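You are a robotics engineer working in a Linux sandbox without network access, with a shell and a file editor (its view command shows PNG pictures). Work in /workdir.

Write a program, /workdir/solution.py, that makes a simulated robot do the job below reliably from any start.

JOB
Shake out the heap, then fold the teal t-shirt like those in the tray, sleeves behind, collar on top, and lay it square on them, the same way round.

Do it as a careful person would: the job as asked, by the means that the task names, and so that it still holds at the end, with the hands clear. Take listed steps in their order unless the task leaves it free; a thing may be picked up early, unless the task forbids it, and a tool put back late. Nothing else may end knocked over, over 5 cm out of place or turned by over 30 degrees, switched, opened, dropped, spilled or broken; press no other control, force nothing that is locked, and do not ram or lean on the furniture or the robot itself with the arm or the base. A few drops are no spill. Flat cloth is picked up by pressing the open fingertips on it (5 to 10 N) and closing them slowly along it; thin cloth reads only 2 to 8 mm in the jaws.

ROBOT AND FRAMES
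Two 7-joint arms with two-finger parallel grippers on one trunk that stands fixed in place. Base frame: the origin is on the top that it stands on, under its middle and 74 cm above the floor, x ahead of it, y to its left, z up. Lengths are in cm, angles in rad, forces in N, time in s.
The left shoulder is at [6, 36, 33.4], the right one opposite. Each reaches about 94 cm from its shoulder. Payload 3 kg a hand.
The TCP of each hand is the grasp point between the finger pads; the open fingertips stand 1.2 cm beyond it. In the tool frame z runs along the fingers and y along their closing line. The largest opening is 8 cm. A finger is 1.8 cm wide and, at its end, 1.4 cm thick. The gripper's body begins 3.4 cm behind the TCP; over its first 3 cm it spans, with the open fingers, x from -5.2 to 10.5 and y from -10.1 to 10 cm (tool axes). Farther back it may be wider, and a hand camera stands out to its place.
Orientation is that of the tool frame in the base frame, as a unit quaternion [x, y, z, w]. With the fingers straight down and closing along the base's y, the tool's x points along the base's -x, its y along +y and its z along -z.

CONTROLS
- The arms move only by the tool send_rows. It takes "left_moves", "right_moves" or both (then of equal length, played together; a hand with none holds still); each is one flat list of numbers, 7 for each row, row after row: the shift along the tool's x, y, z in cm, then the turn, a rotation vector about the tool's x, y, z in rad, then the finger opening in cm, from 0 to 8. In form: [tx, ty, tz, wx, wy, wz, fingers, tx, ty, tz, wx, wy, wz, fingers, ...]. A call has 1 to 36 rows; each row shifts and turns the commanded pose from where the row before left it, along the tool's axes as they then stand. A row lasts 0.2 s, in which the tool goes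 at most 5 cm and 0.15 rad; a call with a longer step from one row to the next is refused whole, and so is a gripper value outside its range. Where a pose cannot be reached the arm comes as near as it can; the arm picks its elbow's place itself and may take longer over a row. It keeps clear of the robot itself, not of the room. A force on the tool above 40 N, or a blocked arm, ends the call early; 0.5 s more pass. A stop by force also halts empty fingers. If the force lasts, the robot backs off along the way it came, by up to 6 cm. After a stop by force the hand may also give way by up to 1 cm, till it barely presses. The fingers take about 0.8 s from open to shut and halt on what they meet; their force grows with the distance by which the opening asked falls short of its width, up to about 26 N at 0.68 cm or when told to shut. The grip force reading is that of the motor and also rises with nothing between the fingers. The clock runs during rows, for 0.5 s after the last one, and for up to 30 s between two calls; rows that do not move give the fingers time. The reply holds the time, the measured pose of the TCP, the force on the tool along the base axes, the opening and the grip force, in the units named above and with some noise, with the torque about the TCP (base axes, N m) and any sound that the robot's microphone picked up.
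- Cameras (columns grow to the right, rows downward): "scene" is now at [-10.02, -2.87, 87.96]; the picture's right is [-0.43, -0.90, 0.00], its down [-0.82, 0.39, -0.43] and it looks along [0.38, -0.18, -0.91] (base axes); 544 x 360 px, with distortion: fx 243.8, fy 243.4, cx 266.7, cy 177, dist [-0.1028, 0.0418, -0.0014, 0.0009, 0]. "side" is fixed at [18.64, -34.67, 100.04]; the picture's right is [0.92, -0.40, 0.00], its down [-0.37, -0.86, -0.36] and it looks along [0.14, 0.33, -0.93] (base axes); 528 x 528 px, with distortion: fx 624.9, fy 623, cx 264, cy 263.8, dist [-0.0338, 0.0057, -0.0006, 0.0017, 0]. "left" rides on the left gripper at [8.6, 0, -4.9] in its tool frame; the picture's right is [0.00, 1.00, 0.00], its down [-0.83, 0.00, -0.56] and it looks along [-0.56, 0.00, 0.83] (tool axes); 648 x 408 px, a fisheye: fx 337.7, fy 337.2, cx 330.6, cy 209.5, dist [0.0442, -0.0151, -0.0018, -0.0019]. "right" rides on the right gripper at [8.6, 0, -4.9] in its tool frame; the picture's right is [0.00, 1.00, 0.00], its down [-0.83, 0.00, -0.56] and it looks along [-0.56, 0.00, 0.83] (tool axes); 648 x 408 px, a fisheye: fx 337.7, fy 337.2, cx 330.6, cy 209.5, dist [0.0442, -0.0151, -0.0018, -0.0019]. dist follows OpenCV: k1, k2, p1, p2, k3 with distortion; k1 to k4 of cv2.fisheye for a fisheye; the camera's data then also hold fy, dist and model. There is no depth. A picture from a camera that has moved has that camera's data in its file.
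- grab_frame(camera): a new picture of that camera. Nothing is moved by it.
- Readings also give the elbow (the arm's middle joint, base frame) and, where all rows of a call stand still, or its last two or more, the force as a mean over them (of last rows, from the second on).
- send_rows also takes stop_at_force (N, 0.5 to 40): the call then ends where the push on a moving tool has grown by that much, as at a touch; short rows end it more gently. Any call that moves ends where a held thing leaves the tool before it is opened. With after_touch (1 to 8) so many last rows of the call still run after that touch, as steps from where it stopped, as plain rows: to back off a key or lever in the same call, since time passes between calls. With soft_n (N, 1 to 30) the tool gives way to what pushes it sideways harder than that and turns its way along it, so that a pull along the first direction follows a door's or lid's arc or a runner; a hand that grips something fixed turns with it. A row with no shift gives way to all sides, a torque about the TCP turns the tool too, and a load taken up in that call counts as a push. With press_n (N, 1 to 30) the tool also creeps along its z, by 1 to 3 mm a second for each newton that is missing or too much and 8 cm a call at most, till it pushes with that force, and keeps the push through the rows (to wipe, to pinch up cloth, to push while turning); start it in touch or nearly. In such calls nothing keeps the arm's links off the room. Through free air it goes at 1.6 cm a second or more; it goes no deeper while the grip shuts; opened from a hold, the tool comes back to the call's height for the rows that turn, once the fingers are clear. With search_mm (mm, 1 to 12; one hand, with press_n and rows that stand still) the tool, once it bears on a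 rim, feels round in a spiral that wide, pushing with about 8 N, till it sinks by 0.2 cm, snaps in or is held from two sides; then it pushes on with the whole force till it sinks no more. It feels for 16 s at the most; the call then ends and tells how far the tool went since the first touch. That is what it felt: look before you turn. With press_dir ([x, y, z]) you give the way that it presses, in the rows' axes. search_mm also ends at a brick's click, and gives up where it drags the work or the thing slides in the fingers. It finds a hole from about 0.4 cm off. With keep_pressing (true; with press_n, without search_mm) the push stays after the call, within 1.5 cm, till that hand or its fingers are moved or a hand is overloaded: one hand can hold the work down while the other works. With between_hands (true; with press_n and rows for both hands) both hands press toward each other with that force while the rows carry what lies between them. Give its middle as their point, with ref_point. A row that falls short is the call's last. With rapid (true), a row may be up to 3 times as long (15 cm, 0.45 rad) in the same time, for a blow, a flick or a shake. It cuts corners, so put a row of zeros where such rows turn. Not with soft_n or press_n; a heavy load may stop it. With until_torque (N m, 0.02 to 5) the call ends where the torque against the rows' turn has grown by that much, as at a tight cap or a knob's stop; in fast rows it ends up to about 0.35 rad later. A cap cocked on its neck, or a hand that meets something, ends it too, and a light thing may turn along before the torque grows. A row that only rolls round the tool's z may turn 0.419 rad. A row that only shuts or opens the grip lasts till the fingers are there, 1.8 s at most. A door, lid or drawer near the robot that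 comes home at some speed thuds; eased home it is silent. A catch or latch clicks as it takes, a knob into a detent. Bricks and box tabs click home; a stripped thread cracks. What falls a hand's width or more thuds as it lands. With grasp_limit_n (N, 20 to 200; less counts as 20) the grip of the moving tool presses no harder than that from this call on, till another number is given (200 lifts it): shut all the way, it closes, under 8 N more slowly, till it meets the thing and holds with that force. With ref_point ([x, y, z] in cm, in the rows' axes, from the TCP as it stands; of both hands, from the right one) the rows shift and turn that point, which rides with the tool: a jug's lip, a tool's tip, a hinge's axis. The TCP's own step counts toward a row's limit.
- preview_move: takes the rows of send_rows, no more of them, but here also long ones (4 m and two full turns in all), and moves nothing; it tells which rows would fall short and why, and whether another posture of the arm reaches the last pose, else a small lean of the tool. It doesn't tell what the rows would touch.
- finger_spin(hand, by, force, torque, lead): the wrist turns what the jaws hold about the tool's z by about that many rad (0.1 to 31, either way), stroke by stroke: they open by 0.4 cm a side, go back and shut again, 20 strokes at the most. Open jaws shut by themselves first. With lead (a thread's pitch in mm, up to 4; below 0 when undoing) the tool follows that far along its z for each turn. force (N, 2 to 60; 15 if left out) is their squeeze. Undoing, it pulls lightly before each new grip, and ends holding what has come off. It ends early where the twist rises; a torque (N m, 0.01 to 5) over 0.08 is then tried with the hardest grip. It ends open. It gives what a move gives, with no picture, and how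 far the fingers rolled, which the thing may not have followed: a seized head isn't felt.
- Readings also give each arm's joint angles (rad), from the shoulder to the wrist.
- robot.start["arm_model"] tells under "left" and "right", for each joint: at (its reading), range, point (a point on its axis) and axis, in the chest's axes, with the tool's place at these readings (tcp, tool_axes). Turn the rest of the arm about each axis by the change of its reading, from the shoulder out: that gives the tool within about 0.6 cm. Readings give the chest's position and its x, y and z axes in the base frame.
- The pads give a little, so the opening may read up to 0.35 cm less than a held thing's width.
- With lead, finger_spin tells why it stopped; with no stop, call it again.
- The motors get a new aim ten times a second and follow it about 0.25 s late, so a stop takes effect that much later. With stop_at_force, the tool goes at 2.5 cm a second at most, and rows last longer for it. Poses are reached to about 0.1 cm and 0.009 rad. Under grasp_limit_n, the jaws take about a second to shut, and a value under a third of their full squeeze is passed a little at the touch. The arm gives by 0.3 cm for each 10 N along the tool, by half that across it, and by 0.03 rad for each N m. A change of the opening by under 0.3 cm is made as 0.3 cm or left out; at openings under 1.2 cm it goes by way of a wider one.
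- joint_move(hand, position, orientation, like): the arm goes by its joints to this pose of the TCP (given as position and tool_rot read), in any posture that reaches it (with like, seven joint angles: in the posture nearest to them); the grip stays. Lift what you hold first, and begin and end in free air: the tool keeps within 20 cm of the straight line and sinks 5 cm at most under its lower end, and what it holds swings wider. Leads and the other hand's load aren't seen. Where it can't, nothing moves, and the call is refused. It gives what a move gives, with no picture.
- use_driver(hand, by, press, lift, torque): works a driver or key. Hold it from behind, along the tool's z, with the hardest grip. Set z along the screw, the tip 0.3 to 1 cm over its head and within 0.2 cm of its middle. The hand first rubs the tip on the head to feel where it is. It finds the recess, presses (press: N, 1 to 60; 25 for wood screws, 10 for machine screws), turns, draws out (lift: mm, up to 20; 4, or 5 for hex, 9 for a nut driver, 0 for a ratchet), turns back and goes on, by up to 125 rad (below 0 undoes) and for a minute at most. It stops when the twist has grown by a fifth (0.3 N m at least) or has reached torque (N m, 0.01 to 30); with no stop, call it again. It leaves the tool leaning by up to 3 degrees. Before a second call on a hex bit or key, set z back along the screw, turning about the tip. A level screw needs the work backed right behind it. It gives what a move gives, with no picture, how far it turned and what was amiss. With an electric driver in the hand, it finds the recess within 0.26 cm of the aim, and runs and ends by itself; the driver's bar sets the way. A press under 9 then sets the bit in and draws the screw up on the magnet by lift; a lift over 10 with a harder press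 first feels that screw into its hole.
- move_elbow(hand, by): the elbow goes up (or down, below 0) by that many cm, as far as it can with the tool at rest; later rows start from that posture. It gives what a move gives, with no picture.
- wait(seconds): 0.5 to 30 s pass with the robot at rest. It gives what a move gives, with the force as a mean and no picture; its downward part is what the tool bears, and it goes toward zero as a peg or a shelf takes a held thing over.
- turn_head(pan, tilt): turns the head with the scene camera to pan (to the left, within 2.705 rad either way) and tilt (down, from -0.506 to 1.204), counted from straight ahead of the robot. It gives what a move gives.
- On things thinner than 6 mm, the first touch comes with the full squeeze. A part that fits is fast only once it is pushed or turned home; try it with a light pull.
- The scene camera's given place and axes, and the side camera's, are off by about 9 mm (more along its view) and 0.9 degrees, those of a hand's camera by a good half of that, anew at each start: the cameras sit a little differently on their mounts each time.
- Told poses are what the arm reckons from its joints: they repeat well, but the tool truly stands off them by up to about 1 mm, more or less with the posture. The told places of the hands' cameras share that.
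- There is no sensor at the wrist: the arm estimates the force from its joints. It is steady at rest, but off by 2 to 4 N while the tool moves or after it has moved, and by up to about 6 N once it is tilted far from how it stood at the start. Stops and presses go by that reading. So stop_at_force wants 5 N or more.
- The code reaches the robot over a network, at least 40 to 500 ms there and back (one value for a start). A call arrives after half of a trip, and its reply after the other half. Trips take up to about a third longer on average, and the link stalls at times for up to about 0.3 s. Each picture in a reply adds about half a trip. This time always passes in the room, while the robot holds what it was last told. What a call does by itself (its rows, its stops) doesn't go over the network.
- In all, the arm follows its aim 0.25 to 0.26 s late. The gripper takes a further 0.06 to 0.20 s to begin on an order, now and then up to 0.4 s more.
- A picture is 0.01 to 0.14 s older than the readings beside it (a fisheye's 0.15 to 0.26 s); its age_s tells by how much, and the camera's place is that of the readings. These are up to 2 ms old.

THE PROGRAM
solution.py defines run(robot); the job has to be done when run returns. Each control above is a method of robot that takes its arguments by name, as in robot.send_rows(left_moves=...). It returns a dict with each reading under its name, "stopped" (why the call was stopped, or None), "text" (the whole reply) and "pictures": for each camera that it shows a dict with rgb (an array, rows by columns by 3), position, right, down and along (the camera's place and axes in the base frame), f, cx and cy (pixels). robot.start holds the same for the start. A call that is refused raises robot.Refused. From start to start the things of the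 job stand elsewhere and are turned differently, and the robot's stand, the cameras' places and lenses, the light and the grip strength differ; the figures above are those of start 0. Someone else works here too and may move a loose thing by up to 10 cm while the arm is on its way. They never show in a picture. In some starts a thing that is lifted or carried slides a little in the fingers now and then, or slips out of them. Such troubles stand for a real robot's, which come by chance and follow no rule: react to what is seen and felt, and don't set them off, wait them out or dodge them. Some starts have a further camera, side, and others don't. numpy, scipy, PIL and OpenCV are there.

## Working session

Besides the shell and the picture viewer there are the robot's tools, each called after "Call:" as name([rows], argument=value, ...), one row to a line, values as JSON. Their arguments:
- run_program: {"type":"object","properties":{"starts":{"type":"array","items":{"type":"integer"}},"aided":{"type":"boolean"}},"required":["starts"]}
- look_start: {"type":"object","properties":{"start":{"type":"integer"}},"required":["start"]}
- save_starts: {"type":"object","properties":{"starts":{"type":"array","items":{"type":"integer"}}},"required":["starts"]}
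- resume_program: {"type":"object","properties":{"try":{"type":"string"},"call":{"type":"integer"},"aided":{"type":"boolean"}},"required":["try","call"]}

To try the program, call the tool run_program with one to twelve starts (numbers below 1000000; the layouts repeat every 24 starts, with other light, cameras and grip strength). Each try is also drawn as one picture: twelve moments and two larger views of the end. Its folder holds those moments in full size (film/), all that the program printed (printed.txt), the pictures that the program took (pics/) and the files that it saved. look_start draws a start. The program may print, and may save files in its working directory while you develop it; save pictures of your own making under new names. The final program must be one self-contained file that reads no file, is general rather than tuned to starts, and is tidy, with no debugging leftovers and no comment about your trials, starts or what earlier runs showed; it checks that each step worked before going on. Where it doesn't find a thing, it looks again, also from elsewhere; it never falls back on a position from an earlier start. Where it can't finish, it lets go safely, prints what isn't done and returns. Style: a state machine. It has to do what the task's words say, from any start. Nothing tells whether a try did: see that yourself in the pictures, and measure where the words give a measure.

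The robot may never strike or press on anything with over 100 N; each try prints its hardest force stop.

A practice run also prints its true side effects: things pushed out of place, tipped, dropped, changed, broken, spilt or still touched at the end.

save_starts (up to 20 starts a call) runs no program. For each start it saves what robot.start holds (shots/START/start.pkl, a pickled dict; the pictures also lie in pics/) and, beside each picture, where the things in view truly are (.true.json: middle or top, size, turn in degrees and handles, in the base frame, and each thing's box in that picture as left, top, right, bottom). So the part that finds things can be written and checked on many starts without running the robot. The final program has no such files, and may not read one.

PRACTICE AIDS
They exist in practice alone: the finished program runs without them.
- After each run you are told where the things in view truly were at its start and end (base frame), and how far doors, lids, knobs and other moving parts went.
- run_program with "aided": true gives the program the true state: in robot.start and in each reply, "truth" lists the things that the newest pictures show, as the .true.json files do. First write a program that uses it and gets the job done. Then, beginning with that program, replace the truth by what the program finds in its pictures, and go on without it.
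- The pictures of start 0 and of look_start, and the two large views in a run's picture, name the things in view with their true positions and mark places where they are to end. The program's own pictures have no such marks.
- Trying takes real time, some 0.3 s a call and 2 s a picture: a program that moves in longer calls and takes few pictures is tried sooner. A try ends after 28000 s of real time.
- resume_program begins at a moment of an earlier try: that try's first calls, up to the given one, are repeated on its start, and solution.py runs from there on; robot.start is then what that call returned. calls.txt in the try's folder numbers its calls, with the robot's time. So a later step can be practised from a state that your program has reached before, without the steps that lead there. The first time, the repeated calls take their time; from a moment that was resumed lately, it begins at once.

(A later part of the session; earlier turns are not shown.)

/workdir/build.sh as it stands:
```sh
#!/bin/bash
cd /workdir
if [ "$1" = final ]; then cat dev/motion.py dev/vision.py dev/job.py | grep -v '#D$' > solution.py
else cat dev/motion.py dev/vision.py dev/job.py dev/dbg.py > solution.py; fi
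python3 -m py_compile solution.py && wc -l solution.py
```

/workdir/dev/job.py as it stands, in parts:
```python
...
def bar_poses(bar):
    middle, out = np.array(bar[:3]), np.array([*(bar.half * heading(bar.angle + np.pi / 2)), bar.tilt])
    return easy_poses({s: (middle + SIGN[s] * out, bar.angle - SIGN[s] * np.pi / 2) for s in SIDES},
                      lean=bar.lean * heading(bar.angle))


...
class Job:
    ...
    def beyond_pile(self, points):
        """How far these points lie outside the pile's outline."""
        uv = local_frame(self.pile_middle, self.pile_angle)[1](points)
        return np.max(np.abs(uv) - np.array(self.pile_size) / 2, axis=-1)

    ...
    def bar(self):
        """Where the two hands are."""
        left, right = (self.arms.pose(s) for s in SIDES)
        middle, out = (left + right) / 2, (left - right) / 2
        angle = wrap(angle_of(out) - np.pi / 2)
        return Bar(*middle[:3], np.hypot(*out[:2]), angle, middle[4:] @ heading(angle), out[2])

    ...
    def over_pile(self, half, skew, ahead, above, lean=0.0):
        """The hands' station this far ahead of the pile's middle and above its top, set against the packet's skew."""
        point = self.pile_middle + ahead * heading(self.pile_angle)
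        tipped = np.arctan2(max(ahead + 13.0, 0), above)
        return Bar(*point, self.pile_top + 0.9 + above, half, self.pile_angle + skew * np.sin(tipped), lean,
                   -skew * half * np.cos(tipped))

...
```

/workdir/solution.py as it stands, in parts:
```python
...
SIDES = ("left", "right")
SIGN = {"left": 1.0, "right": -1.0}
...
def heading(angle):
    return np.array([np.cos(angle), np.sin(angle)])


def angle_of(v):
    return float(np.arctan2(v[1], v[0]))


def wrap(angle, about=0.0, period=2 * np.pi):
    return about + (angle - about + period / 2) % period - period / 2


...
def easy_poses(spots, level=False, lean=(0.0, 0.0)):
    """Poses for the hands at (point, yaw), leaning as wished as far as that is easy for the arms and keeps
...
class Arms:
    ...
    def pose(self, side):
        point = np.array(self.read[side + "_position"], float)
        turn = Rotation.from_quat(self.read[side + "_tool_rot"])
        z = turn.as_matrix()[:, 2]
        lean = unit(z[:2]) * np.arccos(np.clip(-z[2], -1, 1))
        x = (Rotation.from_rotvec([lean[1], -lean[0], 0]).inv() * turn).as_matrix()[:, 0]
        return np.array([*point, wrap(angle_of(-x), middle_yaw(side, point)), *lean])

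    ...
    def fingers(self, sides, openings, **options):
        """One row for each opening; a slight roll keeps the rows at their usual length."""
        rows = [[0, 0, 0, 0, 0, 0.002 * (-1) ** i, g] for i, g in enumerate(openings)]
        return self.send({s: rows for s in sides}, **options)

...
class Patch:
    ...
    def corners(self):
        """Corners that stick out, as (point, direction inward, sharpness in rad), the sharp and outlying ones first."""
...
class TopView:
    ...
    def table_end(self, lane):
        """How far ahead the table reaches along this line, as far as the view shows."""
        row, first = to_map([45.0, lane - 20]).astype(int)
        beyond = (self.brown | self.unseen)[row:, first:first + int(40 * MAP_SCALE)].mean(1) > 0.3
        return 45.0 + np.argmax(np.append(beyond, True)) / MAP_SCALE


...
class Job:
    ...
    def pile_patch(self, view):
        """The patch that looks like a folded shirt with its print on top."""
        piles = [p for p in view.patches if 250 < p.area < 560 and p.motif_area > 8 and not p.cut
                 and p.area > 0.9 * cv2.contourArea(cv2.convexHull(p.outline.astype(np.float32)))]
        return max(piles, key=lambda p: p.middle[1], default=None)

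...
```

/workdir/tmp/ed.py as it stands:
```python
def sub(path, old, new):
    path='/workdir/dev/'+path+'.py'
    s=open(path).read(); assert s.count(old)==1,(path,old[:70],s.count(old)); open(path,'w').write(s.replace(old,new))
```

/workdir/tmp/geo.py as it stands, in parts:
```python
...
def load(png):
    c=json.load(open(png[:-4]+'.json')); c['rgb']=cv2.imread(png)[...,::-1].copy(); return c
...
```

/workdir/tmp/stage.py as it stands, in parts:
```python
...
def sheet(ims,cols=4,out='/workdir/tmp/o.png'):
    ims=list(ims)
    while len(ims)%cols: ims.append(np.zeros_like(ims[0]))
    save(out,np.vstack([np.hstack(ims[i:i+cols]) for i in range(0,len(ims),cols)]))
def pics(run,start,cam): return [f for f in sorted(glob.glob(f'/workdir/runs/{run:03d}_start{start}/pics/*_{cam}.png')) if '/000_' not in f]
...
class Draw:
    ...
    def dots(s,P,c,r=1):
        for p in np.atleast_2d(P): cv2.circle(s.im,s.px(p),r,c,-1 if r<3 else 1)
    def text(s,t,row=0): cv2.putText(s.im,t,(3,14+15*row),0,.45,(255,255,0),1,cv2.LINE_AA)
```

```bash
cd /workdir/tmp && cp ../dev/job.py ../old/job_058.py && cat > p4.py <<'E'
from ed import sub
sub('job', """# Both hands facing each other across a point: half their span, the way that is ahead for them,
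# their lean that way, and how much higher than the point the left one is.
Bar = namedtuple("Bar", "x y z half angle lean tilt", defaults=(0.0, 0.0, 0.0))
""", """# Both hands facing each other across a point: half their span, the way that is ahead for them, their lean that way,
# how much higher than the point the left one is, and how far the held cloth juts out along the fingers.
Bar = namedtuple("Bar", "x y z half angle lean tilt jut", defaults=(0.0, 0.0, 0.0, 0.0))
""")
sub('job', """def bar_poses(bar):
    middle, out = np.array(bar[:3]), np.array([*(bar.half * heading(bar.angle + np.pi / 2)), bar.tilt])
    return easy_poses({s: (middle + SIGN[s] * out, bar.angle - SIGN[s] * np.pi / 2) for s in SIDES},
                      lean=bar.lean * heading(bar.angle))
""", '''def bar_poses(bar):
    """The hands' poses. A hand that has to lean more than wished stands back, so that the cloth stays in line."""
    middle, out = np.array(bar[:3]), np.array([*(bar.half * heading(bar.angle + np.pi / 2)), bar.tilt])
    lean = bar.lean * heading(bar.angle)
    spots = {s: (middle + SIGN[s] * out, bar.angle - SIGN[s] * np.pi / 2) for s in SIDES}
    back = {s: bar.jut * np.append(pose[4:] - lean, 0) for s, pose in easy_poses(spots, lean=lean).items()}
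    return easy_poses({s: (point - back[s], yaw) for s, (point, yaw) in spots.items()}, lean=lean)
''')
sub('job', """        return Bar(*point, self.pile_top + 0.9 + above, half, self.pile_angle + skew * np.sin(tipped), lean,
                   -skew * half * np.cos(tipped))
""", """        return Bar(*point, self.pile_top + 0.9 + above, half - 0.3, self.pile_angle + skew * np.sin(tipped), lean,
                   tilt=-skew * half * np.cos(tipped), jut=2.3)
""")
sub('job', "(shoulders[0] - shoulders[1] - 0.2) / 25.0", "(shoulders[0] - shoulders[1] + 0.4) / 25.0")
sub('job', "(-4.3, 10.5, -0.2), (1.9, 6.2, -0.3), (7.25, 4.2, -0.4)]", "(-4.3, 10.5, -0.2), (2.0, 6.2, -0.3), (7.6, 4.2, -0.4)]")
sub('job', '''def sighting(view, patch):
''', '''def print_axis(patch, about):
    """The way that the long axis of this patch's print points, within a quarter turn of about."""
    return wrap(angle_of(np.linalg.eigh(np.cov(patch.motif.T))[1][:, 1]), about, np.pi)


def sighting(view, patch):
''')
sub('job', "self.pile_middle = self.pile_angle = self.pile_size = self.pile_print = None", "self.pile_middle = self.pile_angle = self.pile_size = self.pile_print = self.print_angle = None")
sub('job', "self.pile_angle, self.pile_print = angle, patch.motif.mean(0)\n", "self.pile_angle, self.pile_print, self.print_angle = angle, patch.motif.mean(0), print_axis(patch, angle)\n")
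sub('job', """        overhang = self.beyond_pile(patch.outline).max()
""", """        collar_aside = aside - 10.0 * (print_axis(patch, self.print_angle) - self.print_angle)
        overhang = self.beyond_pile(patch.outline).max()
""")
sub('job', '"overhang", overhang)  #D', '"overhang", overhang, "collar", collar_aside)  #D')
sub('job', "if overhang > 3.3 or abs(aside) > 2.3 or abs(along) > 4.3:", "if overhang > 3.3 or abs(aside) > 2.3 or abs(along) > 4.3 or abs(collar_aside) > 2.6:")
sub('job', "Makes sure that the pile has grown by a shirt that lies square on it, the same way round.", "Makes sure that the pile has grown by a shirt that lies square on it, its print where the pile's was.")
E
python3 p4.py && cd .. && ./build.sh && python3 tmp/mock.py 2>&1 | tail -3 | cut -c1-200; ./build.sh final; awk 'length>120{print FILENAME": "FNR": "length}' solution.py; cd tmp; python3 - <<'E'
import numpy as np
G={}; exec(open('/workdir/solution.py').read(),G)
class R: start={s+'_finger_gap':8 for s in ('left','right')}
for pm,pa in (((47.8,41.5),12),((49,39.5),9),((41,39.8),-13),((38.5,40.7),6),((47,34),19)):
    J=G['Job'](R); J.pile_middle=np.array(pm); J.pile_angle=np.radians(pa); J.pile_top=3.9
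    tl=G['local_frame'](J.pile_middle,J.pile_angle)[1]; ax=np.array([G['heading'](J.pile_angle+np.pi/2),G['heading'](J.pile_angle)])
    print(pm,pa)
    for p in G['STACKING_TRACK']:
        P=G['bar_poses'](J.over_pile(7.5,0,*p)); print('  ',p,*[f"{s[0]} {np.round(tl(P[s][:2]),1)} lean {np.round(ax@P[s][4:],2)} strain {G['pose_strain'](s,P[s]):.1f}" for s in P])
E
```

```text
1180 solution.py
[STATE withdraw] t=344.8 real=3 L [58.36, 1.43, 17.8, -1.57, -0.4, -0.15] gap=3.5 F=[0.0, 0.0, 0.0] E=[19.0, 26.0, 62.0] R [58.44, -14.39, 17.8, 1.58, -0.4, 0.1] gap=3.5 F=[0.0, 0.0, 0.0] E=[-4.0, -33

3.3084020614624023
1129 solution.py
(47.8, 41.5) 12
   (-16.5, 25.5, -0.3) l [  7.7 -16.3] lean [-0.17 -0.39] strain 0.0 r [ -7.5 -16.5] lean [ 0.11 -0.28] strain 0.0
   (-15.8, 21.2, -0.3) l [  7.5 -15.7] lean [-0.13 -0.34] strain 0.0 r [ -7.6 -15.8] lean [ 0.16 -0.27] strain 0.0
   (-11.2, 17.2, -0.3) l [  7.5 -11.2] lean [-0.09 -0.28] strain 0.0 r [ -7.6 -11.3] lean [ 0.17 -0.32] strain 0.0
   (-4.3, 10.5, -0.2) l [ 7.4 -4.2] lean [-0.11 -0.23] strain 0.0 r [-7.7 -4.6] lean [ 0.17 -0.07] strain 0.0
   (2.0, 6.2, -0.3) l [7.2 2. ] lean [ 0.01 -0.3 ] strain 0.0 r [-8.1  1. ] lean [0.28 0.11] strain 0.0
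   (7.6, 4.2, -0.4) l [7.2 7.6] lean [-0.01 -0.41] strain 0.0 r [-8.6  5.6] lean [0.46 0.25] strain 0.0
(49, 39.5) 9
   (-16.5, 25.5, -0.3) l [  7.5 -16.3] lean [-0.14 -0.38] strain 0.0 r [ -7.6 -16.4] lean [ 0.15 -0.28] strain 0.0
   (-15.8, 21.2, -0.3) l [  7.5 -15.7] lean [-0.11 -0.27] strain 0.0 r [ -7.5 -15.8] lean [ 0.15 -0.33] strain 0.0
   (-11.2, 17.2, -0.3) l [  7.5 -11.1] lean [-0.11 -0.27] strain 0.0 r [ -7.5 -11.2] lean [ 0.15 -0.33] strain 0.0
   (-4.3, 10.5, -0.2) l [ 7.5 -4.4] lean [-0.12 -0.22] strain 0.0 r [-7.6 -4.5] lean [ 0.18 -0.17] strain 0.0
   (2.0, 6.2, -0.3) l [7.2 1.9] lean [-0.  -0.3] strain 0.0 r [-7.9  1.1] lean [0.25 0.04] strain 0.0
   (7.6, 4.2, -0.4) l [7.2 7.6] lean [ 0.01 -0.4 ] strain 0.0 r [-8.4  5.9] lean [0.43 0.17] strain 0.0
(41, 39.8) -13
   (-16.5, 25.5, -0.3) l [  7.6 -16.1] lean [-0.2  -0.42] strain 0.0 r [ -7.6 -15.9] lean [ 0.08 -0.53] strain 0.0
   (-15.8, 21.2, -0.3) l [  7.7 -15.8] lean [-0.19 -0.37] strain 0.0 r [ -7.4 -15.3] lean [ 0.09 -0.48] strain 0.0
   (-11.2, 17.2, -0.3) l [  7.6 -11.3] lean [-0.13 -0.33] strain 0.0 r [ -7.5 -11.2] lean [ 0.14 -0.29] strain 0.0
   (-4.3, 10.5, -0.2) l [ 7.5 -4.4] lean [-0.15 -0.22] strain 0.0 r [-7.6 -4.3] lean [ 0.11 -0.18] strain 0.0
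   (2.0, 6.2, -0.3) l [7.6 1.9] lean [-0.13 -0.33] strain 0.0 r [-7.5  2. ] lean [ 0.14 -0.29] strain 0.0
   (7.6, 4.2, -0.4) l [7.4 7.6] lean [-0.1  -0.44] strain 0.0 r [-7.7  7.6] lean [ 0.18 -0.35] strain 0.0
(38.5, 40.7) 6
   (-16.5, 25.5, -0.3) l [  7.7 -15.5] lean [-0.23 -0.68] strain 0.0 r [ -7.4 -15.9] lean [ 0.05 -0.5 ] strain 0.0
   (-15.8, 21.2, -0.3) l [  7.7 -15. ] lean [-0.14 -0.62] strain 0.0 r [ -7.4 -15.4] lean [ 0.15 -0.44] strain 0.0
   (-11.2, 17.2, -0.3) l [  7.6 -11. ] lean [-0.16 -0.37] strain 0.0 r [ -7.5 -11.1] lean [ 0.13 -0.29] strain 0.0
   (-4.3, 10.5, -0.2) l [ 7.5 -4.3] lean [-0.13 -0.16] strain 0.0 r [-7.6 -4.3] lean [ 0.13 -0.24] strain 0.0
   (2.0, 6.2, -0.3) l [7.4 2. ] lean [-0.12 -0.31] strain 0.0 r [-7.7  1.9] lean [ 0.18 -0.23] strain 0.0
   (7.6, 4.2, -0.4) l [7.2 7.6] lean [-0.01 -0.4 ] strain 0.0 r [-7.9  6.8] lean [ 0.32 -0.17] strain 0.0
(47, 34) 19
   (-16.5, 25.5, -0.3) l [  7.6 -15.8] lean [-0.12 -0.57] strain 0.0 r [ -7.5 -16.6] lean [ 0.14 -0.27] strain 0.0
   (-15.8, 21.2, -0.3) l [  7.7 -15.4] lean [-0.15 -0.48] strain 0.0 r [ -7.4 -15.8] lean [ 0.11 -0.33] strain 0.0
   (-11.2, 17.2, -0.3) l [  7.6 -11.2] lean [-0.11 -0.3 ] strain 0.0 r [ -7.5 -11.3] lean [ 0.16 -0.31] strain 0.0
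   (-4.3, 10.5, -0.2) l [ 7.5 -4.3] lean [-0.14 -0.21] strain 0.0 r [-7.6 -4.4] lean [ 0.13 -0.22] strain 0.0
   (2.0, 6.2, -0.3) l [7.4 2. ] lean [-0.06 -0.29] strain 0.0 r [-7.6  1.5] lean [ 0.21 -0.14] strain 0.0
   (7.6, 4.2, -0.4) l [7.2 7.7] lean [-0.01 -0.43] strain 0.0 r [-7.9  6.3] lean [0.24 0.08] strain 0.0
```

```bash
cd /workdir && cp solution.py old/final_059.py && grep -c '#D' solution.py
```

```text
0
```

Call:
run_program(starts=[228,252,234,258,220,231,223,217,216,227,218,222])

```text
start 228: the program ran to its end; ended at 347 s after 165 calls; force stops 0; side effects: none; picture: runs/059_start228/film.png
truly, at the start (base frame, cm): teal t-shirt middle [23.7, -21.4, 3.2], its own corners (two of the hem, then the upper outer ends) [[31.4, -19.3, 0.1], [24.4, -21.6, 0.1], [16.9, -12.7, 0.1], [30.6, -27.8, 0.1]], the middle of its top edge [15.0, -20.8, 0.5], 21% lying open
truly, at the end (base frame, cm): teal t-shirt middle [48.7, 40.9, 6.0], its own corners (two of the hem, then the upper outer ends) [[39.8, 34.5, 5.3], [37.9, 44.0, 5.0], [47.8, 35.3, 6.3], [44.8, 44.9, 5.8]], the middle of its top edge [37.7, 37.9, 4.7], 27% lying open; folded teal t-shirt middle [47.8, 41.5, 3.5], turned 102.0 degrees; folded teal t-shirt middle [46.8, 40.3, 1.4], turned 99.0 degrees; t-shirt tray middle [47.4, 41.0, 1.2], turned 100.0 degrees

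start 252: the program ran to its end; ended at 325 s after 165 calls; force stops 0; side effects: none; picture: runs/059_start252/film.png
truly, at the start (base frame, cm): teal t-shirt middle [23.7, -21.4, 3.2], its own corners (two of the hem, then the upper outer ends) [[31.4, -19.3, 0.1], [24.4, -21.6, 0.1], [16.9, -12.7, 0.1], [30.6, -27.8, 0.1]], the middle of its top edge [15.0, -20.8, 0.5], 21% lying open
truly, at the end (base frame, cm): teal t-shirt middle [48.6, 41.2, 6.0], its own corners (two of the hem, then the upper outer ends) [[40.2, 34.5, 5.3], [40.9, 45.3, 6.6], [48.0, 37.4, 6.8], [43.6, 44.3, 5.3]], the middle of its top edge [37.0, 39.8, 4.7], 28% lying open; folded teal t-shirt middle [47.8, 41.5, 3.5], turned 102.0 degrees; folded teal t-shirt middle [46.8, 40.3, 1.4], turned 99.0 degrees; t-shirt tray middle [47.4, 41.0, 1.2], turned 100.0 degrees

start 234: the program ran to its end; ended at 391 s after 193 calls; force stops 0; side effects: none; picture: runs/059_start234/film.png
truly, at the start (base frame, cm): teal t-shirt middle [23.6, -25.2, 3.2], its own corners (two of the hem, then the upper outer ends) [[31.0, -28.0, 0.1], [24.0, -25.8, 0.1], [23.0, -14.2, 0.1], [25.5, -34.5, 0.1]], the middle of its top edge [16.8, -19.8, 0.5], 21% lying open
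truly, at the end (base frame, cm): teal t-shirt middle [50.3, 39.6, 5.9], its own corners (two of the hem, then the upper outer ends) [[40.4, 33.4, 5.1], [38.9, 42.4, 5.5], [49.5, 36.0, 5.8], [48.0, 43.8, 5.6]], the middle of its top edge [39.5, 38.5, 5.2], 26% lying open; folded teal t-shirt middle [49.0, 39.5, 3.5], turned 99.0 degrees; folded teal t-shirt middle [47.9, 38.4, 1.4], turned 96.0 degrees; t-shirt tray middle [48.6, 39.0, 1.2], turned 98.0 degrees

start 258: the program ran to its end; ended at 346 s after 166 calls; force stops 3, the hardest at 40 N; side effects: none; picture: runs/059_start258/film.png
truly, at the start (base frame, cm): teal t-shirt middle [23.6, -25.2, 3.2], its own corners (two of the hem, then the upper outer ends) [[31.0, -28.0, 0.1], [24.0, -25.8, 0.1], [23.0, -14.2, 0.1], [25.5, -34.5, 0.1]], the middle of its top edge [16.8, -19.8, 0.5], 21% lying open
truly, at the end (base frame, cm): teal t-shirt middle [50.1, 39.4, 6.0], its own corners (two of the hem, then the upper outer ends) [[41.9, 32.6, 5.3], [40.9, 44.3, 5.1], [48.3, 36.5, 5.5], [47.3, 41.9, 5.0]], the middle of its top edge [38.4, 38.1, 4.7], 29% lying open; folded teal t-shirt middle [49.0, 39.5, 3.5], turned 99.0 degrees; folded teal t-shirt middle [47.9, 38.4, 1.4], turned 96.0 degrees; t-shirt tray middle [48.6, 39.0, 1.2], turned 98.0 degrees

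start 220: the program ran to its end; ended at 307 s after 164 calls; force stops 0; side effects: none; picture: runs/059_start220/film.png
truly, at the start (base frame, cm): teal t-shirt middle [35.5, -21.8, 3.2], its own corners (two of the hem, then the upper outer ends) [[43.4, -21.2, 0.1], [36.2, -22.2, 0.1], [30.3, -12.1, 0.1], [41.2, -29.4, 0.1]], the middle of its top edge [27.1, -19.8, 0.5], 20% lying open
truly, at the end (base frame, cm): teal t-shirt middle [50.0, 40.7, 5.9], its own corners (two of the hem, then the upper outer ends) [[40.1, 34.6, 5.1], [40.4, 48.7, 5.0], [47.5, 36.4, 6.2], [46.9, 44.5, 5.8]], the middle of its top edge [38.4, 40.4, 4.3], 29% lying open; folded teal t-shirt middle [50.2, 41.4, 3.5], turned 91.0 degrees; folded teal t-shirt middle [49.2, 41.0, 1.4], turned 88.0 degrees; t-shirt tray middle [49.7, 40.9, 1.2], turned 90.0 degrees

start 231: the program ran to its end; ended at 394 s after 190 calls; force stops 0; side effects: none; picture: runs/059_start231/film.png
truly, at the start (base frame, cm): teal t-shirt middle [30.5, -32.7, 3.2], its own corners (two of the hem, then the upper outer ends) [[38.1, -30.5, 0.1], [31.3, -32.9, 0.1], [23.5, -24.2, 0.1], [37.6, -38.9, 0.1]], the middle of its top edge [21.8, -32.3, 0.5], 21% lying open
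truly, at the end (base frame, cm): teal t-shirt middle [52.4, 36.2, 6.0], its own corners (two of the hem, then the upper outer ends) [[42.5, 28.7, 5.1], [39.7, 37.5, 5.6], [52.6, 31.7, 5.9], [50.6, 40.8, 5.5]], the middle of its top edge [41.7, 35.1, 5.4], 24% lying open; folded teal t-shirt middle [50.5, 36.2, 3.5], turned 99.0 degrees; folded teal t-shirt middle [49.4, 35.1, 1.4], turned 97.0 degrees; t-shirt tray middle [50.1, 35.7, 1.2], turned 98.0 degrees

start 223: the program ran to its end; ended at 296 s after 165 calls; force stops 0; side effects: none; picture: runs/059_start223/film.png
truly, at the start (base frame, cm): teal t-shirt middle [29.9, -22.2, 3.2], its own corners (two of the hem, then the upper outer ends) [[37.7, -24.0, 0.1], [30.5, -22.7, 0.1], [28.0, -11.4, 0.1], [33.0, -31.1, 0.1]], the middle of its top edge [22.5, -17.7, 0.5], 21% lying open; folded teal t-shirt middle [47.2, 33.8, 3.5], turned 109.0 degrees; folded teal t-shirt middle [46.3, 32.8, 1.4], turned 106.0 degrees
truly, at the end (base frame, cm): teal t-shirt middle [48.4, 33.8, 6.1], its own corners (two of the hem, then the upper outer ends) [[40.7, 25.6, 5.0], [40.4, 36.0, 5.8], [47.8, 30.2, 6.5], [44.5, 36.0, 6.7]], the middle of its top edge [37.6, 30.1, 4.7], 27% lying open; folded teal t-shirt middle [47.2, 33.8, 3.5], turned 109.0 degrees; folded teal t-shirt middle [46.3, 32.8, 1.4], turned 106.0 degrees; t-shirt tray middle [46.8, 33.2, 1.2], turned 107.0 degrees

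start 217: the program ran to its end; ended at 358 s after 158 calls; force stops 0; side effects: none; picture: runs/059_start217/film.png
truly, at the start (base frame, cm): teal t-shirt middle [21.2, -19.4, 3.2], its own corners (two of the hem, then the upper outer ends) [[29.1, -18.9, 0.1], [21.9, -19.8, 0.1], [16.2, -9.6, 0.1], [26.8, -27.1, 0.1]], the middle of its top edge [12.8, -17.2, 0.5], 21% lying open
truly, at the end (base frame, cm): teal t-shirt middle [44.5, 38.5, 6.0], its own corners (two of the hem, then the upper outer ends) [[37.2, 31.9, 5.3], [35.1, 40.6, 5.2], [42.4, 34.8, 6.9], [40.4, 42.2, 5.6]], the middle of its top edge [33.2, 34.8, 4.2], 27% lying open; folded teal t-shirt middle [44.3, 39.1, 3.5], turned 104.0 degrees; folded teal t-shirt middle [43.3, 37.8, 1.4], turned 102.0 degrees; t-shirt tray middle [43.9, 38.5, 1.2], turned 103.0 degrees

start 216: the program ran to its end; ended at 268 s after 154 calls; force stops 3, the hardest at 40 N; side effects: shop tee on the floor; picture: runs/059_start216/film.png
truly, at the start (base frame, cm): teal t-shirt middle [24.9, -18.8, 3.2], its own corners (two of the hem, then the upper outer ends) [[32.8, -19.4, 0.1], [25.5, -19.2, 0.1], [21.3, -8.3, 0.1], [29.2, -27.2, 0.1]], the middle of its top edge [16.9, -15.4, 0.5], 21% lying open
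truly, at the end (base frame, cm): teal t-shirt middle [70.9, -19.7, -73.1], its own corners (two of the hem, then the upper outer ends) [[60.0, -1.0, -73.3], [75.0, 1.2, -73.1], [93.1, -28.9, -73.7], [61.9, -31.9, -73.6]], the middle of its top edge [74.9, -36.6, -73.8], 67% lying open; folded teal t-shirt middle [40.9, 39.8, 3.5], turned 77.0 degrees; folded teal t-shirt middle [39.9, 39.9, 1.4], turned 75.0 degrees; t-shirt tray middle [40.3, 39.4, 1.2], turned 76.0 degrees

start 227: the program ran to its end; ended at 314 s after 165 calls; force stops 0; side effects: none; picture: runs/059_start227/film.png
truly, at the start (base frame, cm): teal t-shirt middle [28.3, -22.7, 3.2], its own corners (two of the hem, then the upper outer ends) [[36.0, -24.6, 0.1], [28.9, -23.2, 0.1], [26.5, -11.8, 0.1], [31.3, -31.7, 0.1]], the middle of its top edge [21.0, -18.0, 0.5], 21% lying open
truly, at the end (base frame, cm): teal t-shirt middle [48.6, 33.5, 5.9], its own corners (two of the hem, then the upper outer ends) [[37.6, 30.3, 5.1], [39.2, 39.2, 5.1], [47.0, 30.8, 6.7], [46.6, 37.4, 5.4]], the middle of its top edge [37.5, 35.6, 4.7], 28% lying open; folded teal t-shirt middle [48.0, 33.7, 3.5], turned 83.0 degrees; folded teal t-shirt middle [47.0, 34.1, 1.4], turned 80.0 degrees; t-shirt tray middle [47.4, 33.3, 1.2], turned 82.0 degrees

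start 218: the program ran to its end; ended at 294 s after 158 calls; force stops 0; side effects: none; picture: runs/059_start218/film.png
truly, at the start (base frame, cm): teal t-shirt middle [33.4, -32.6, 3.2], its own corners (two of the hem, then the upper outer ends) [[40.8, -35.4, 0.1], [33.8, -33.2, 0.1], [32.8, -21.6, 0.1], [35.3, -41.9, 0.1]], the middle of its top edge [26.6, -27.2, 0.5], 21% lying open
truly, at the end (base frame, cm): teal t-shirt middle [48.0, 35.4, 5.9], its own corners (two of the hem, then the upper outer ends) [[37.6, 30.4, 5.3], [38.1, 42.2, 5.5], [45.7, 32.8, 5.6], [46.1, 39.7, 5.7]], the middle of its top edge [37.0, 36.4, 4.7], 28% lying open; folded teal t-shirt middle [47.0, 35.5, 3.5], turned 85.0 degrees; folded teal t-shirt middle [46.0, 35.7, 1.4], turned 82.0 degrees; t-shirt tray middle [46.4, 35.1, 1.2], turned 84.0 degrees

start 222: the program ran to its end; ended at 315 s after 165 calls; force stops 0; side effects: none; picture: runs/059_start222/film.png
truly, at the start (base frame, cm): teal t-shirt middle [33.2, -32.2, 3.2], its own corners (two of the hem, then the upper outer ends) [[40.8, -29.9, 0.1], [34.0, -32.4, 0.1], [26.1, -23.8, 0.1], [40.4, -38.3, 0.1]], the middle of its top edge [24.5, -31.9, 0.5], 20% lying open
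truly, at the end (base frame, cm): teal t-shirt middle [49.0, 35.7, 5.9], its own corners (two of the hem, then the upper outer ends) [[39.1, 29.7, 5.3], [37.7, 40.3, 5.4], [48.8, 32.8, 5.9], [45.9, 39.5, 5.3]], the middle of its top edge [37.8, 34.5, 5.1], 27% lying open; folded teal t-shirt middle [47.6, 35.8, 3.5], turned 96.0 degrees; folded teal t-shirt middle [46.5, 35.0, 1.4], turned 93.0 degrees; t-shirt tray middle [47.2, 35.3, 1.2], turned 95.0 degrees
```

```bash
cd /workdir/tmp && cat > truth/059.txt <<'E'
228 47.8 41.5 102 48.7 40.9 37.7 37.9 39.8 34.5 37.9 44.0
252 47.8 41.5 102 48.6 41.2 37.0 39.8 40.2 34.5 40.9 45.3
234 49.0 39.5 99  50.3 39.6 39.5 38.5 40.4 33.4 38.9 42.4
258 49.0 39.5 99  50.1 39.4 38.4 38.1 41.9 32.6 40.9 44.3
220 50.2 41.4 91  50.0 40.7 38.4 40.4 40.1 34.6 40.4 48.7
231 50.5 36.2 99  52.4 36.2 41.7 35.1 42.5 28.7 39.7 37.5
223 47.2 33.8 109 48.4 33.8 37.6 30.1 40.7 25.6 40.4 36.0
217 44.3 39.1 104 44.5 38.5 33.2 34.8 37.2 31.9 35.1 40.6
227 48.0 33.7 83  48.6 33.5 37.5 35.6 37.6 30.3 39.2 39.2
218 47.0 35.5 85  48.0 35.4 37.0 36.4 37.6 30.4 38.1 42.2
222 47.6 35.8 96  49.0 35.7 37.8 34.5 39.1 29.7 37.7 40.3
E
python3 top2.py 59; cat ../runs/059_start216/printed.txt; cut -c1-170 ../runs/059_start216/calls.txt | sed -n 60,156p; ls ../runs/059_start216/pics/*png | xargs -n1 basename | tr '\n' ' '
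```

```text
228 centre [-0.8, 0.8] neck [-1.4, -10.6] hems [-5.2, -9.3] [4.5, -9.2] outline [-10.4 -11.7] [ 8.5 11. ] pile top 4.0
252 centre [-0.5, 0.7] neck [0.6, -10.9] hems [-5.3, -8.9] [5.2, -6.0] outline [ -9.8 -11.6] [ 9.5 11.3] pile top 3.8
234 centre [-0.1, 1.3] neck [0.5, -9.5] hems [-4.7, -9.4] [4.4, -9.5] outline [ -9.7 -10.3] [ 9.  11.1] pile top 3.8
258 centre [-0.3, 1.1] neck [0.3, -10.7] hems [-5.7, -8.1] [6.0, -7.2] outline [-10.1 -11.5] [ 9.5 11.1] pile top 3.7
220 centre [-0.7, -0.2] neck [-0.8, -11.8] hems [-6.6, -10.2] [7.5, -9.7] outline [-11.1 -12.4] [10.3 10.4] pile top 4.0
231 centre [-0.3, 1.9] neck [0.3, -8.9] hems [-6.2, -9.1] [3.0, -10.5] outline [-9.4 -9.9] [ 8.2 11.2] pile top 3.9
223 centre [-0.4, 1.1] neck [-0.4, -10.3] hems [-5.6, -8.8] [4.3, -5.7] outline [-10.5 -11.1] [ 8.9 11.1] pile top 3.9
217 centre [-0.6, 0.0] neck [-1.5, -11.8] hems [-5.3, -8.6] [3.7, -8.6] outline [-10.4 -12.6] [ 8.6 10.2] pile top 3.9
227 centre [-0.1, 0.6] neck [0.6, -10.7] hems [-4.6, -9.9] [4.4, -9.4] outline [ -9.9 -11.5] [ 9.5 10.7] pile top 3.8
218 centre [-0.0, 1.0] neck [0.0, -10.0] hems [-5.9, -8.9] [5.9, -9.5] outline [ -9.9 -11.6] [ 9.6 11.1] pile top 3.8
222 centre [-0.2, 1.4] neck [-0.3, -9.9] hems [-5.2, -9.1] [5.5, -9.4] outline [-10.1 -11.1] [ 9.9 11. ] pile top 3.8
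60 94.9 s wait
61 95.0 s grab_frame
62 99.0 s joint_move
63 101.2 s joint_move
64 101.3 s preview_move
65 102.7 s send_rows
66 106.8 s send_rows
67 107.6 s send_rows
68 111.4 s send_rows
69 113.8 s send_rows
70 116.6 s send_rows
71 120.2 s send_rows
72 121.6 s send_rows
73 122.8 s send_rows
74 124.4 s joint_move
75 127.9 s joint_move
76 129.0 s wait
77 129.0 s grab_frame
78 132.4 s joint_move
79 134.9 s joint_move
80 134.9 s preview_move
81 136.3 s send_rows
82 140.4 s send_rows
83 141.2 s send_rows
84 146.8 s send_rows
85 148.2 s send_rows
86 149.6 s send_rows
87 152.5 s joint_move
88 156.2 s joint_move
89 157.2 s wait
90 157.3 s grab_frame
91 161.1 s joint_move
92 161.1 s preview_move
93 162.7 s send_rows
94 167.0 s send_rows
95 167.8 s send_rows
96 168.9 s send_rows
97 171.5 s send_rows
98 174.2 s send_rows
99 178.3 s send_rows
100 180.7 s joint_move
101 181.8 s wait
102 181.9 s grab_frame
103 183.8 s joint_move
104 183.9 s preview_move
105 185.2 s send_rows
106 187.7 s send_rows
107 189.9 s send_rows
108 191.1 s send_rows
109 191.9 s send_rows
110 195.1 s send_rows
111 197.4 s send_rows
112 199.4 s send_rows
113 202.4 s send_rows
114 203.8 s send_rows
115 205.1 s send_rows
116 207.7 s joint_move
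117 211.4 s joint_move
118 212.5 s wait
119 212.6 s grab_frame
120 216.6 s joint_move
121 218.9 s joint_move
122 219.0 s preview_move
123 220.3 s send_rows
124 224.6 s send_rows
125 225.3 s send_rows
126 228.6 s send_rows
127 230.9 s send_rows
128 233.7 s send_rows
129 237.3 s send_rows
130 238.7 s send_rows
131 239.8 s send_rows
132 242.3 s joint_move
133 245.8 s joint_move
134 246.9 s wait
135 246.9 s grab_frame
136 248.6 s joint_move
137 249.7 s wait
138 249.7 s grab_frame
139 250.9 s joint_move
140 252.0 s wait
141 252.0 s grab_frame
142 254.3 s joint_move
143 255.3 s wait
144 255.4 s grab_frame
145 257.6 s joint_move
146 258.6 s wait
147 258.7 s grab_frame
148 261.1 s joint_move
149 262.2 s wait
150 262.3 s grab_frame
151 264.5 s joint_move
152 265.6 s wait
153 265.6 s grab_frame
154 268.1 s joint_move
000_left.png 000_right.png 000_scene.png 000_side.png 004_left.png 008_left.png 011_left.png 015_left.png 019_left.png 023_left.png 026_left.png 030_left.png 032_left.png 036_left.png 039_left.png 055_right.png 075_left.png 096_left.png 112_left.png 126_right.png 146_left.png 164_left.png 167_left.png 171_left.png 174_left.png 177_left.png 180_left.png 184_left.png 
```

View /workdir/tmp/o.png

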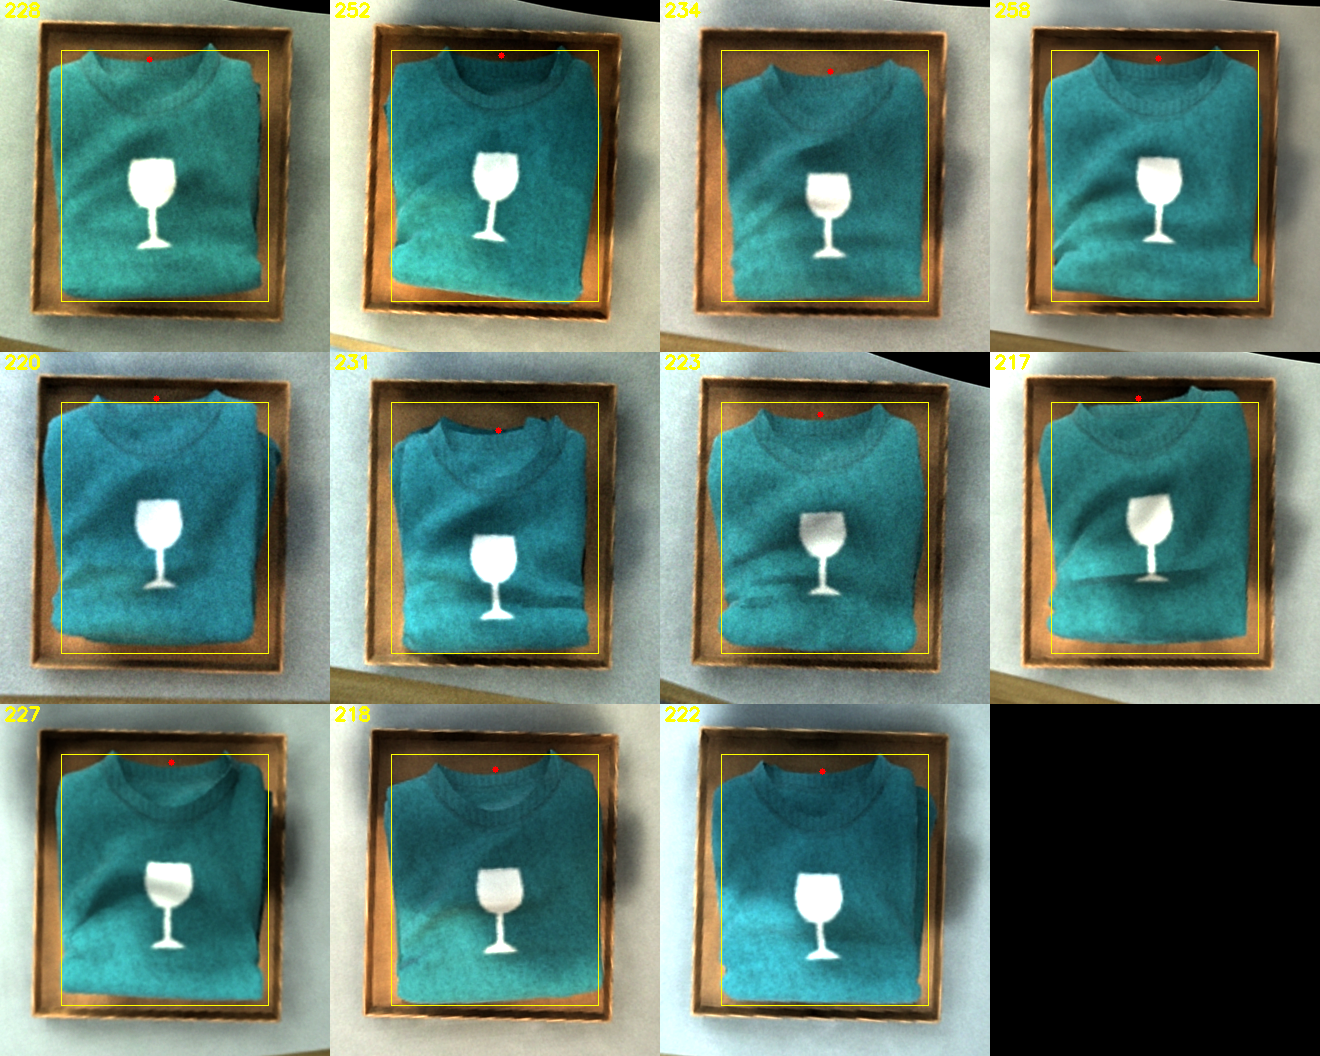

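View /workdir/runs/059_start216/film.png

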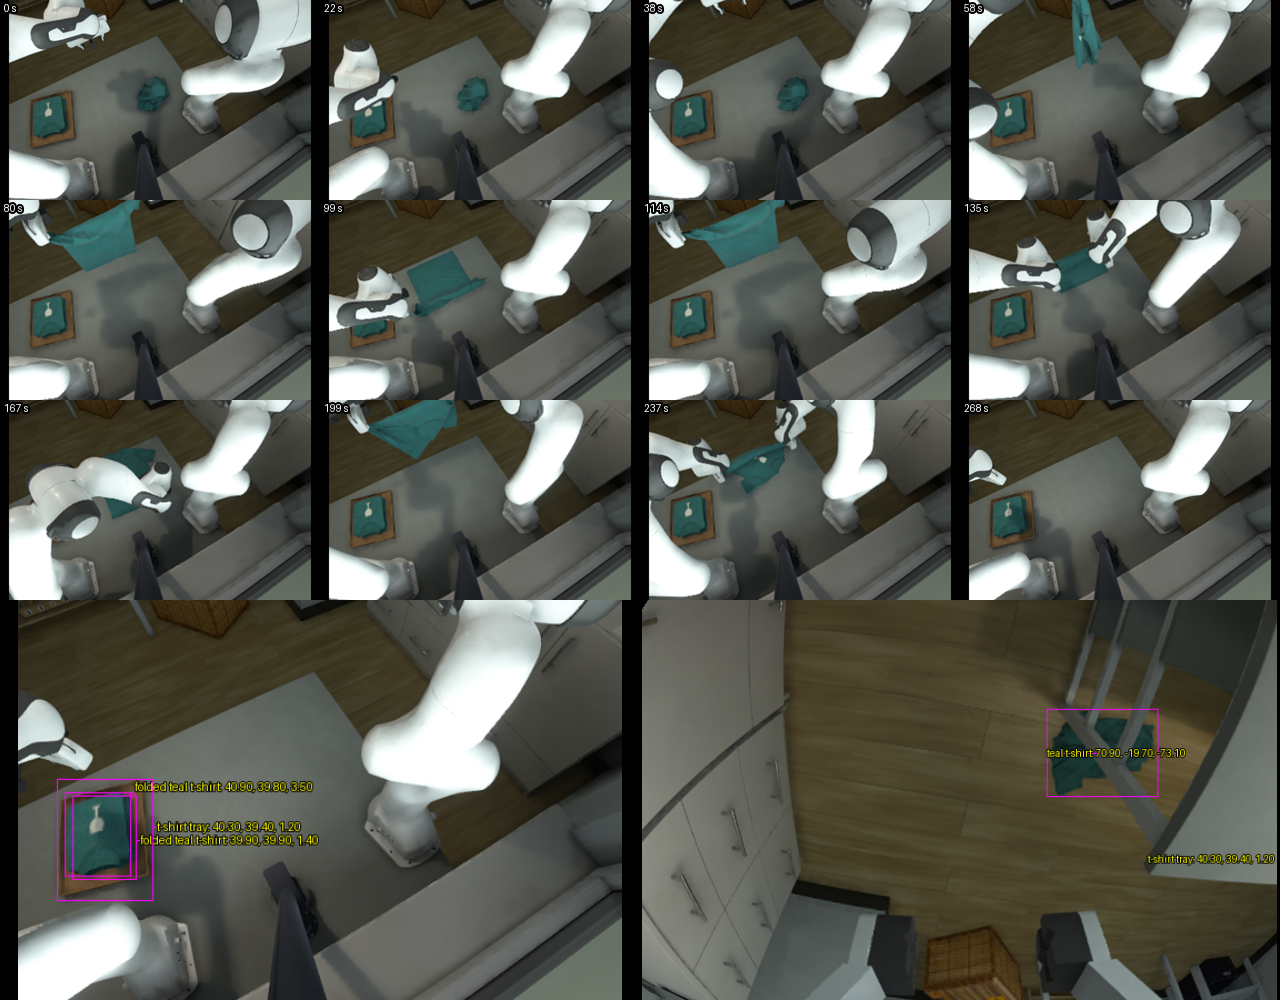

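```bash
cd /workdir/tmp && cat > d216.py <<'E'
import sys
from stage import *
G={}; exec(open('/workdir/solution.py').read(),G)
run,s=59,216
F=pics(run,s,'left'); C=[load(f) for f in F]
S=[]
for c in C[1:6]:
    V=G['TopView'](c,4.0,np.zeros(6)); p=G['Job'].pile_patch(None,V)
    if p is not None and p.middle[1]>20: S.append(G['sighting'](V,p)); pr=p.motif.mean(0)
m,mark=G['calibrate'](S,np.array([*pr,4.0])); print('mark',mark,len(S))
for i,(f,c) in enumerate(zip(F,C)): print(i,f[-12:],np.round(c['position'],1))
V=G['TopView'](C[7],0.0,m); print('edge',V.table_end(-8))
sg=[]
for c in C[-2:]:
    V=G['TopView'](c,mark[2]+1.5,m); p=min(V.patches,key=lambda p:np.linalg.norm(p.middle-[41,40])); sg.append(G['sighting'](V,p))
print('check mark',G['least_squares'](lambda p:G['reprojection'](sg,p,m),mark).x)
ims=[]
for n in ('075','096','112','146','164'):
    c=load(f'/workdir/runs/{run:03d}_start{s}/pics/{n}_left.png'); V=G['TopView'](c,0.4,m); D=Draw(V,k=1.25); D.text(n)
    P=[p for p in V.patches if p.middle[1]<25]
    if P:
        p=P[0]; o,a,mf=G['find_hem'](p); D.dots(G['local_frame'](o,a)[0](G['HEM_SHAPE']),(255,0,0)); D.text(f'area {p.area:.0f} hem {np.round(o,1)} {np.degrees(G["wrap"](a)):.0f} mf {mf:.2f} motif {p.motif_area:.0f}',1)
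        for c_ in p.corners(): D.dots(c_[0],(255,255,0),4)
        uv=G['local_frame'](o,a)[1](p.outline); print(n,'tips',[np.round((uv*[sd,1])[np.argmax((uv*[sd,1])@[1,.45])],1) for sd in (1,-1)], G['find_neck'](p,o,a))
    ims.append(D.im)
sheet(ims,3)
E
python3 d216.py
```

```text
mark [43.88341736 39.09046916  3.77440629] 4
0 004_left.png [45.  36.1 37.9]
1 008_left.png [45.  36.  57.9]
2 011_left.png [40.7 39.1 37.9]
3 015_left.png [39.  64.1 24. ]
4 019_left.png [39.  14.8 24. ]
5 023_left.png [40.7 19.4 29.9]
6 026_left.png [40.8 31.5 58. ]
7 030_left.png [40.8 39.5 37.9]
8 032_left.png [40.8 39.5 37.9]
9 036_left.png [48.  -8.  49.9]
10 039_left.png [ 29.8 -19.9  54.9]
11 075_left.png [39.4 -7.9 60. ]
12 096_left.png [39.4 -7.9 60. ]
13 112_left.png [39.5 -8.  60. ]
14 146_left.png [39.4 -7.9 60. ]
15 164_left.png [39.4 -8.  60. ]
16 167_left.png [ 20.4 -21.9  60. ]
17 171_left.png [ 23.8 -21.9  60. ]
18 174_left.png [30.  12.  59.9]
19 177_left.png [50.2 12.  60. ]
20 180_left.png [41.1 23.8 41.9]
21 184_left.png [41.1 39.7 41.9]
edge 45.0
check mark [43.85839229 39.04308475  4.92475262]
075 tips [array([25.4, 30.5]), array([23.2, 31.4])] (array([27.52765724, -4.45318077]), 0.6591113209724426)
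096 tips [array([24.1, 19.7]), array([25.2, 19.9])] (array([80.51671937, -3.77225789]), 13.364648818969727)
112 tips [array([23.6, 33.6]), array([25.3, 33.3])] (array([ 63.69139237, -10.8477679 ]), 0.49988678097724915)
146 tips [array([13.9, 14.7]), array([25.5, 21.8])] (array([ 26.99510415, -20.610584  ]), 0.8659743666648865)
```

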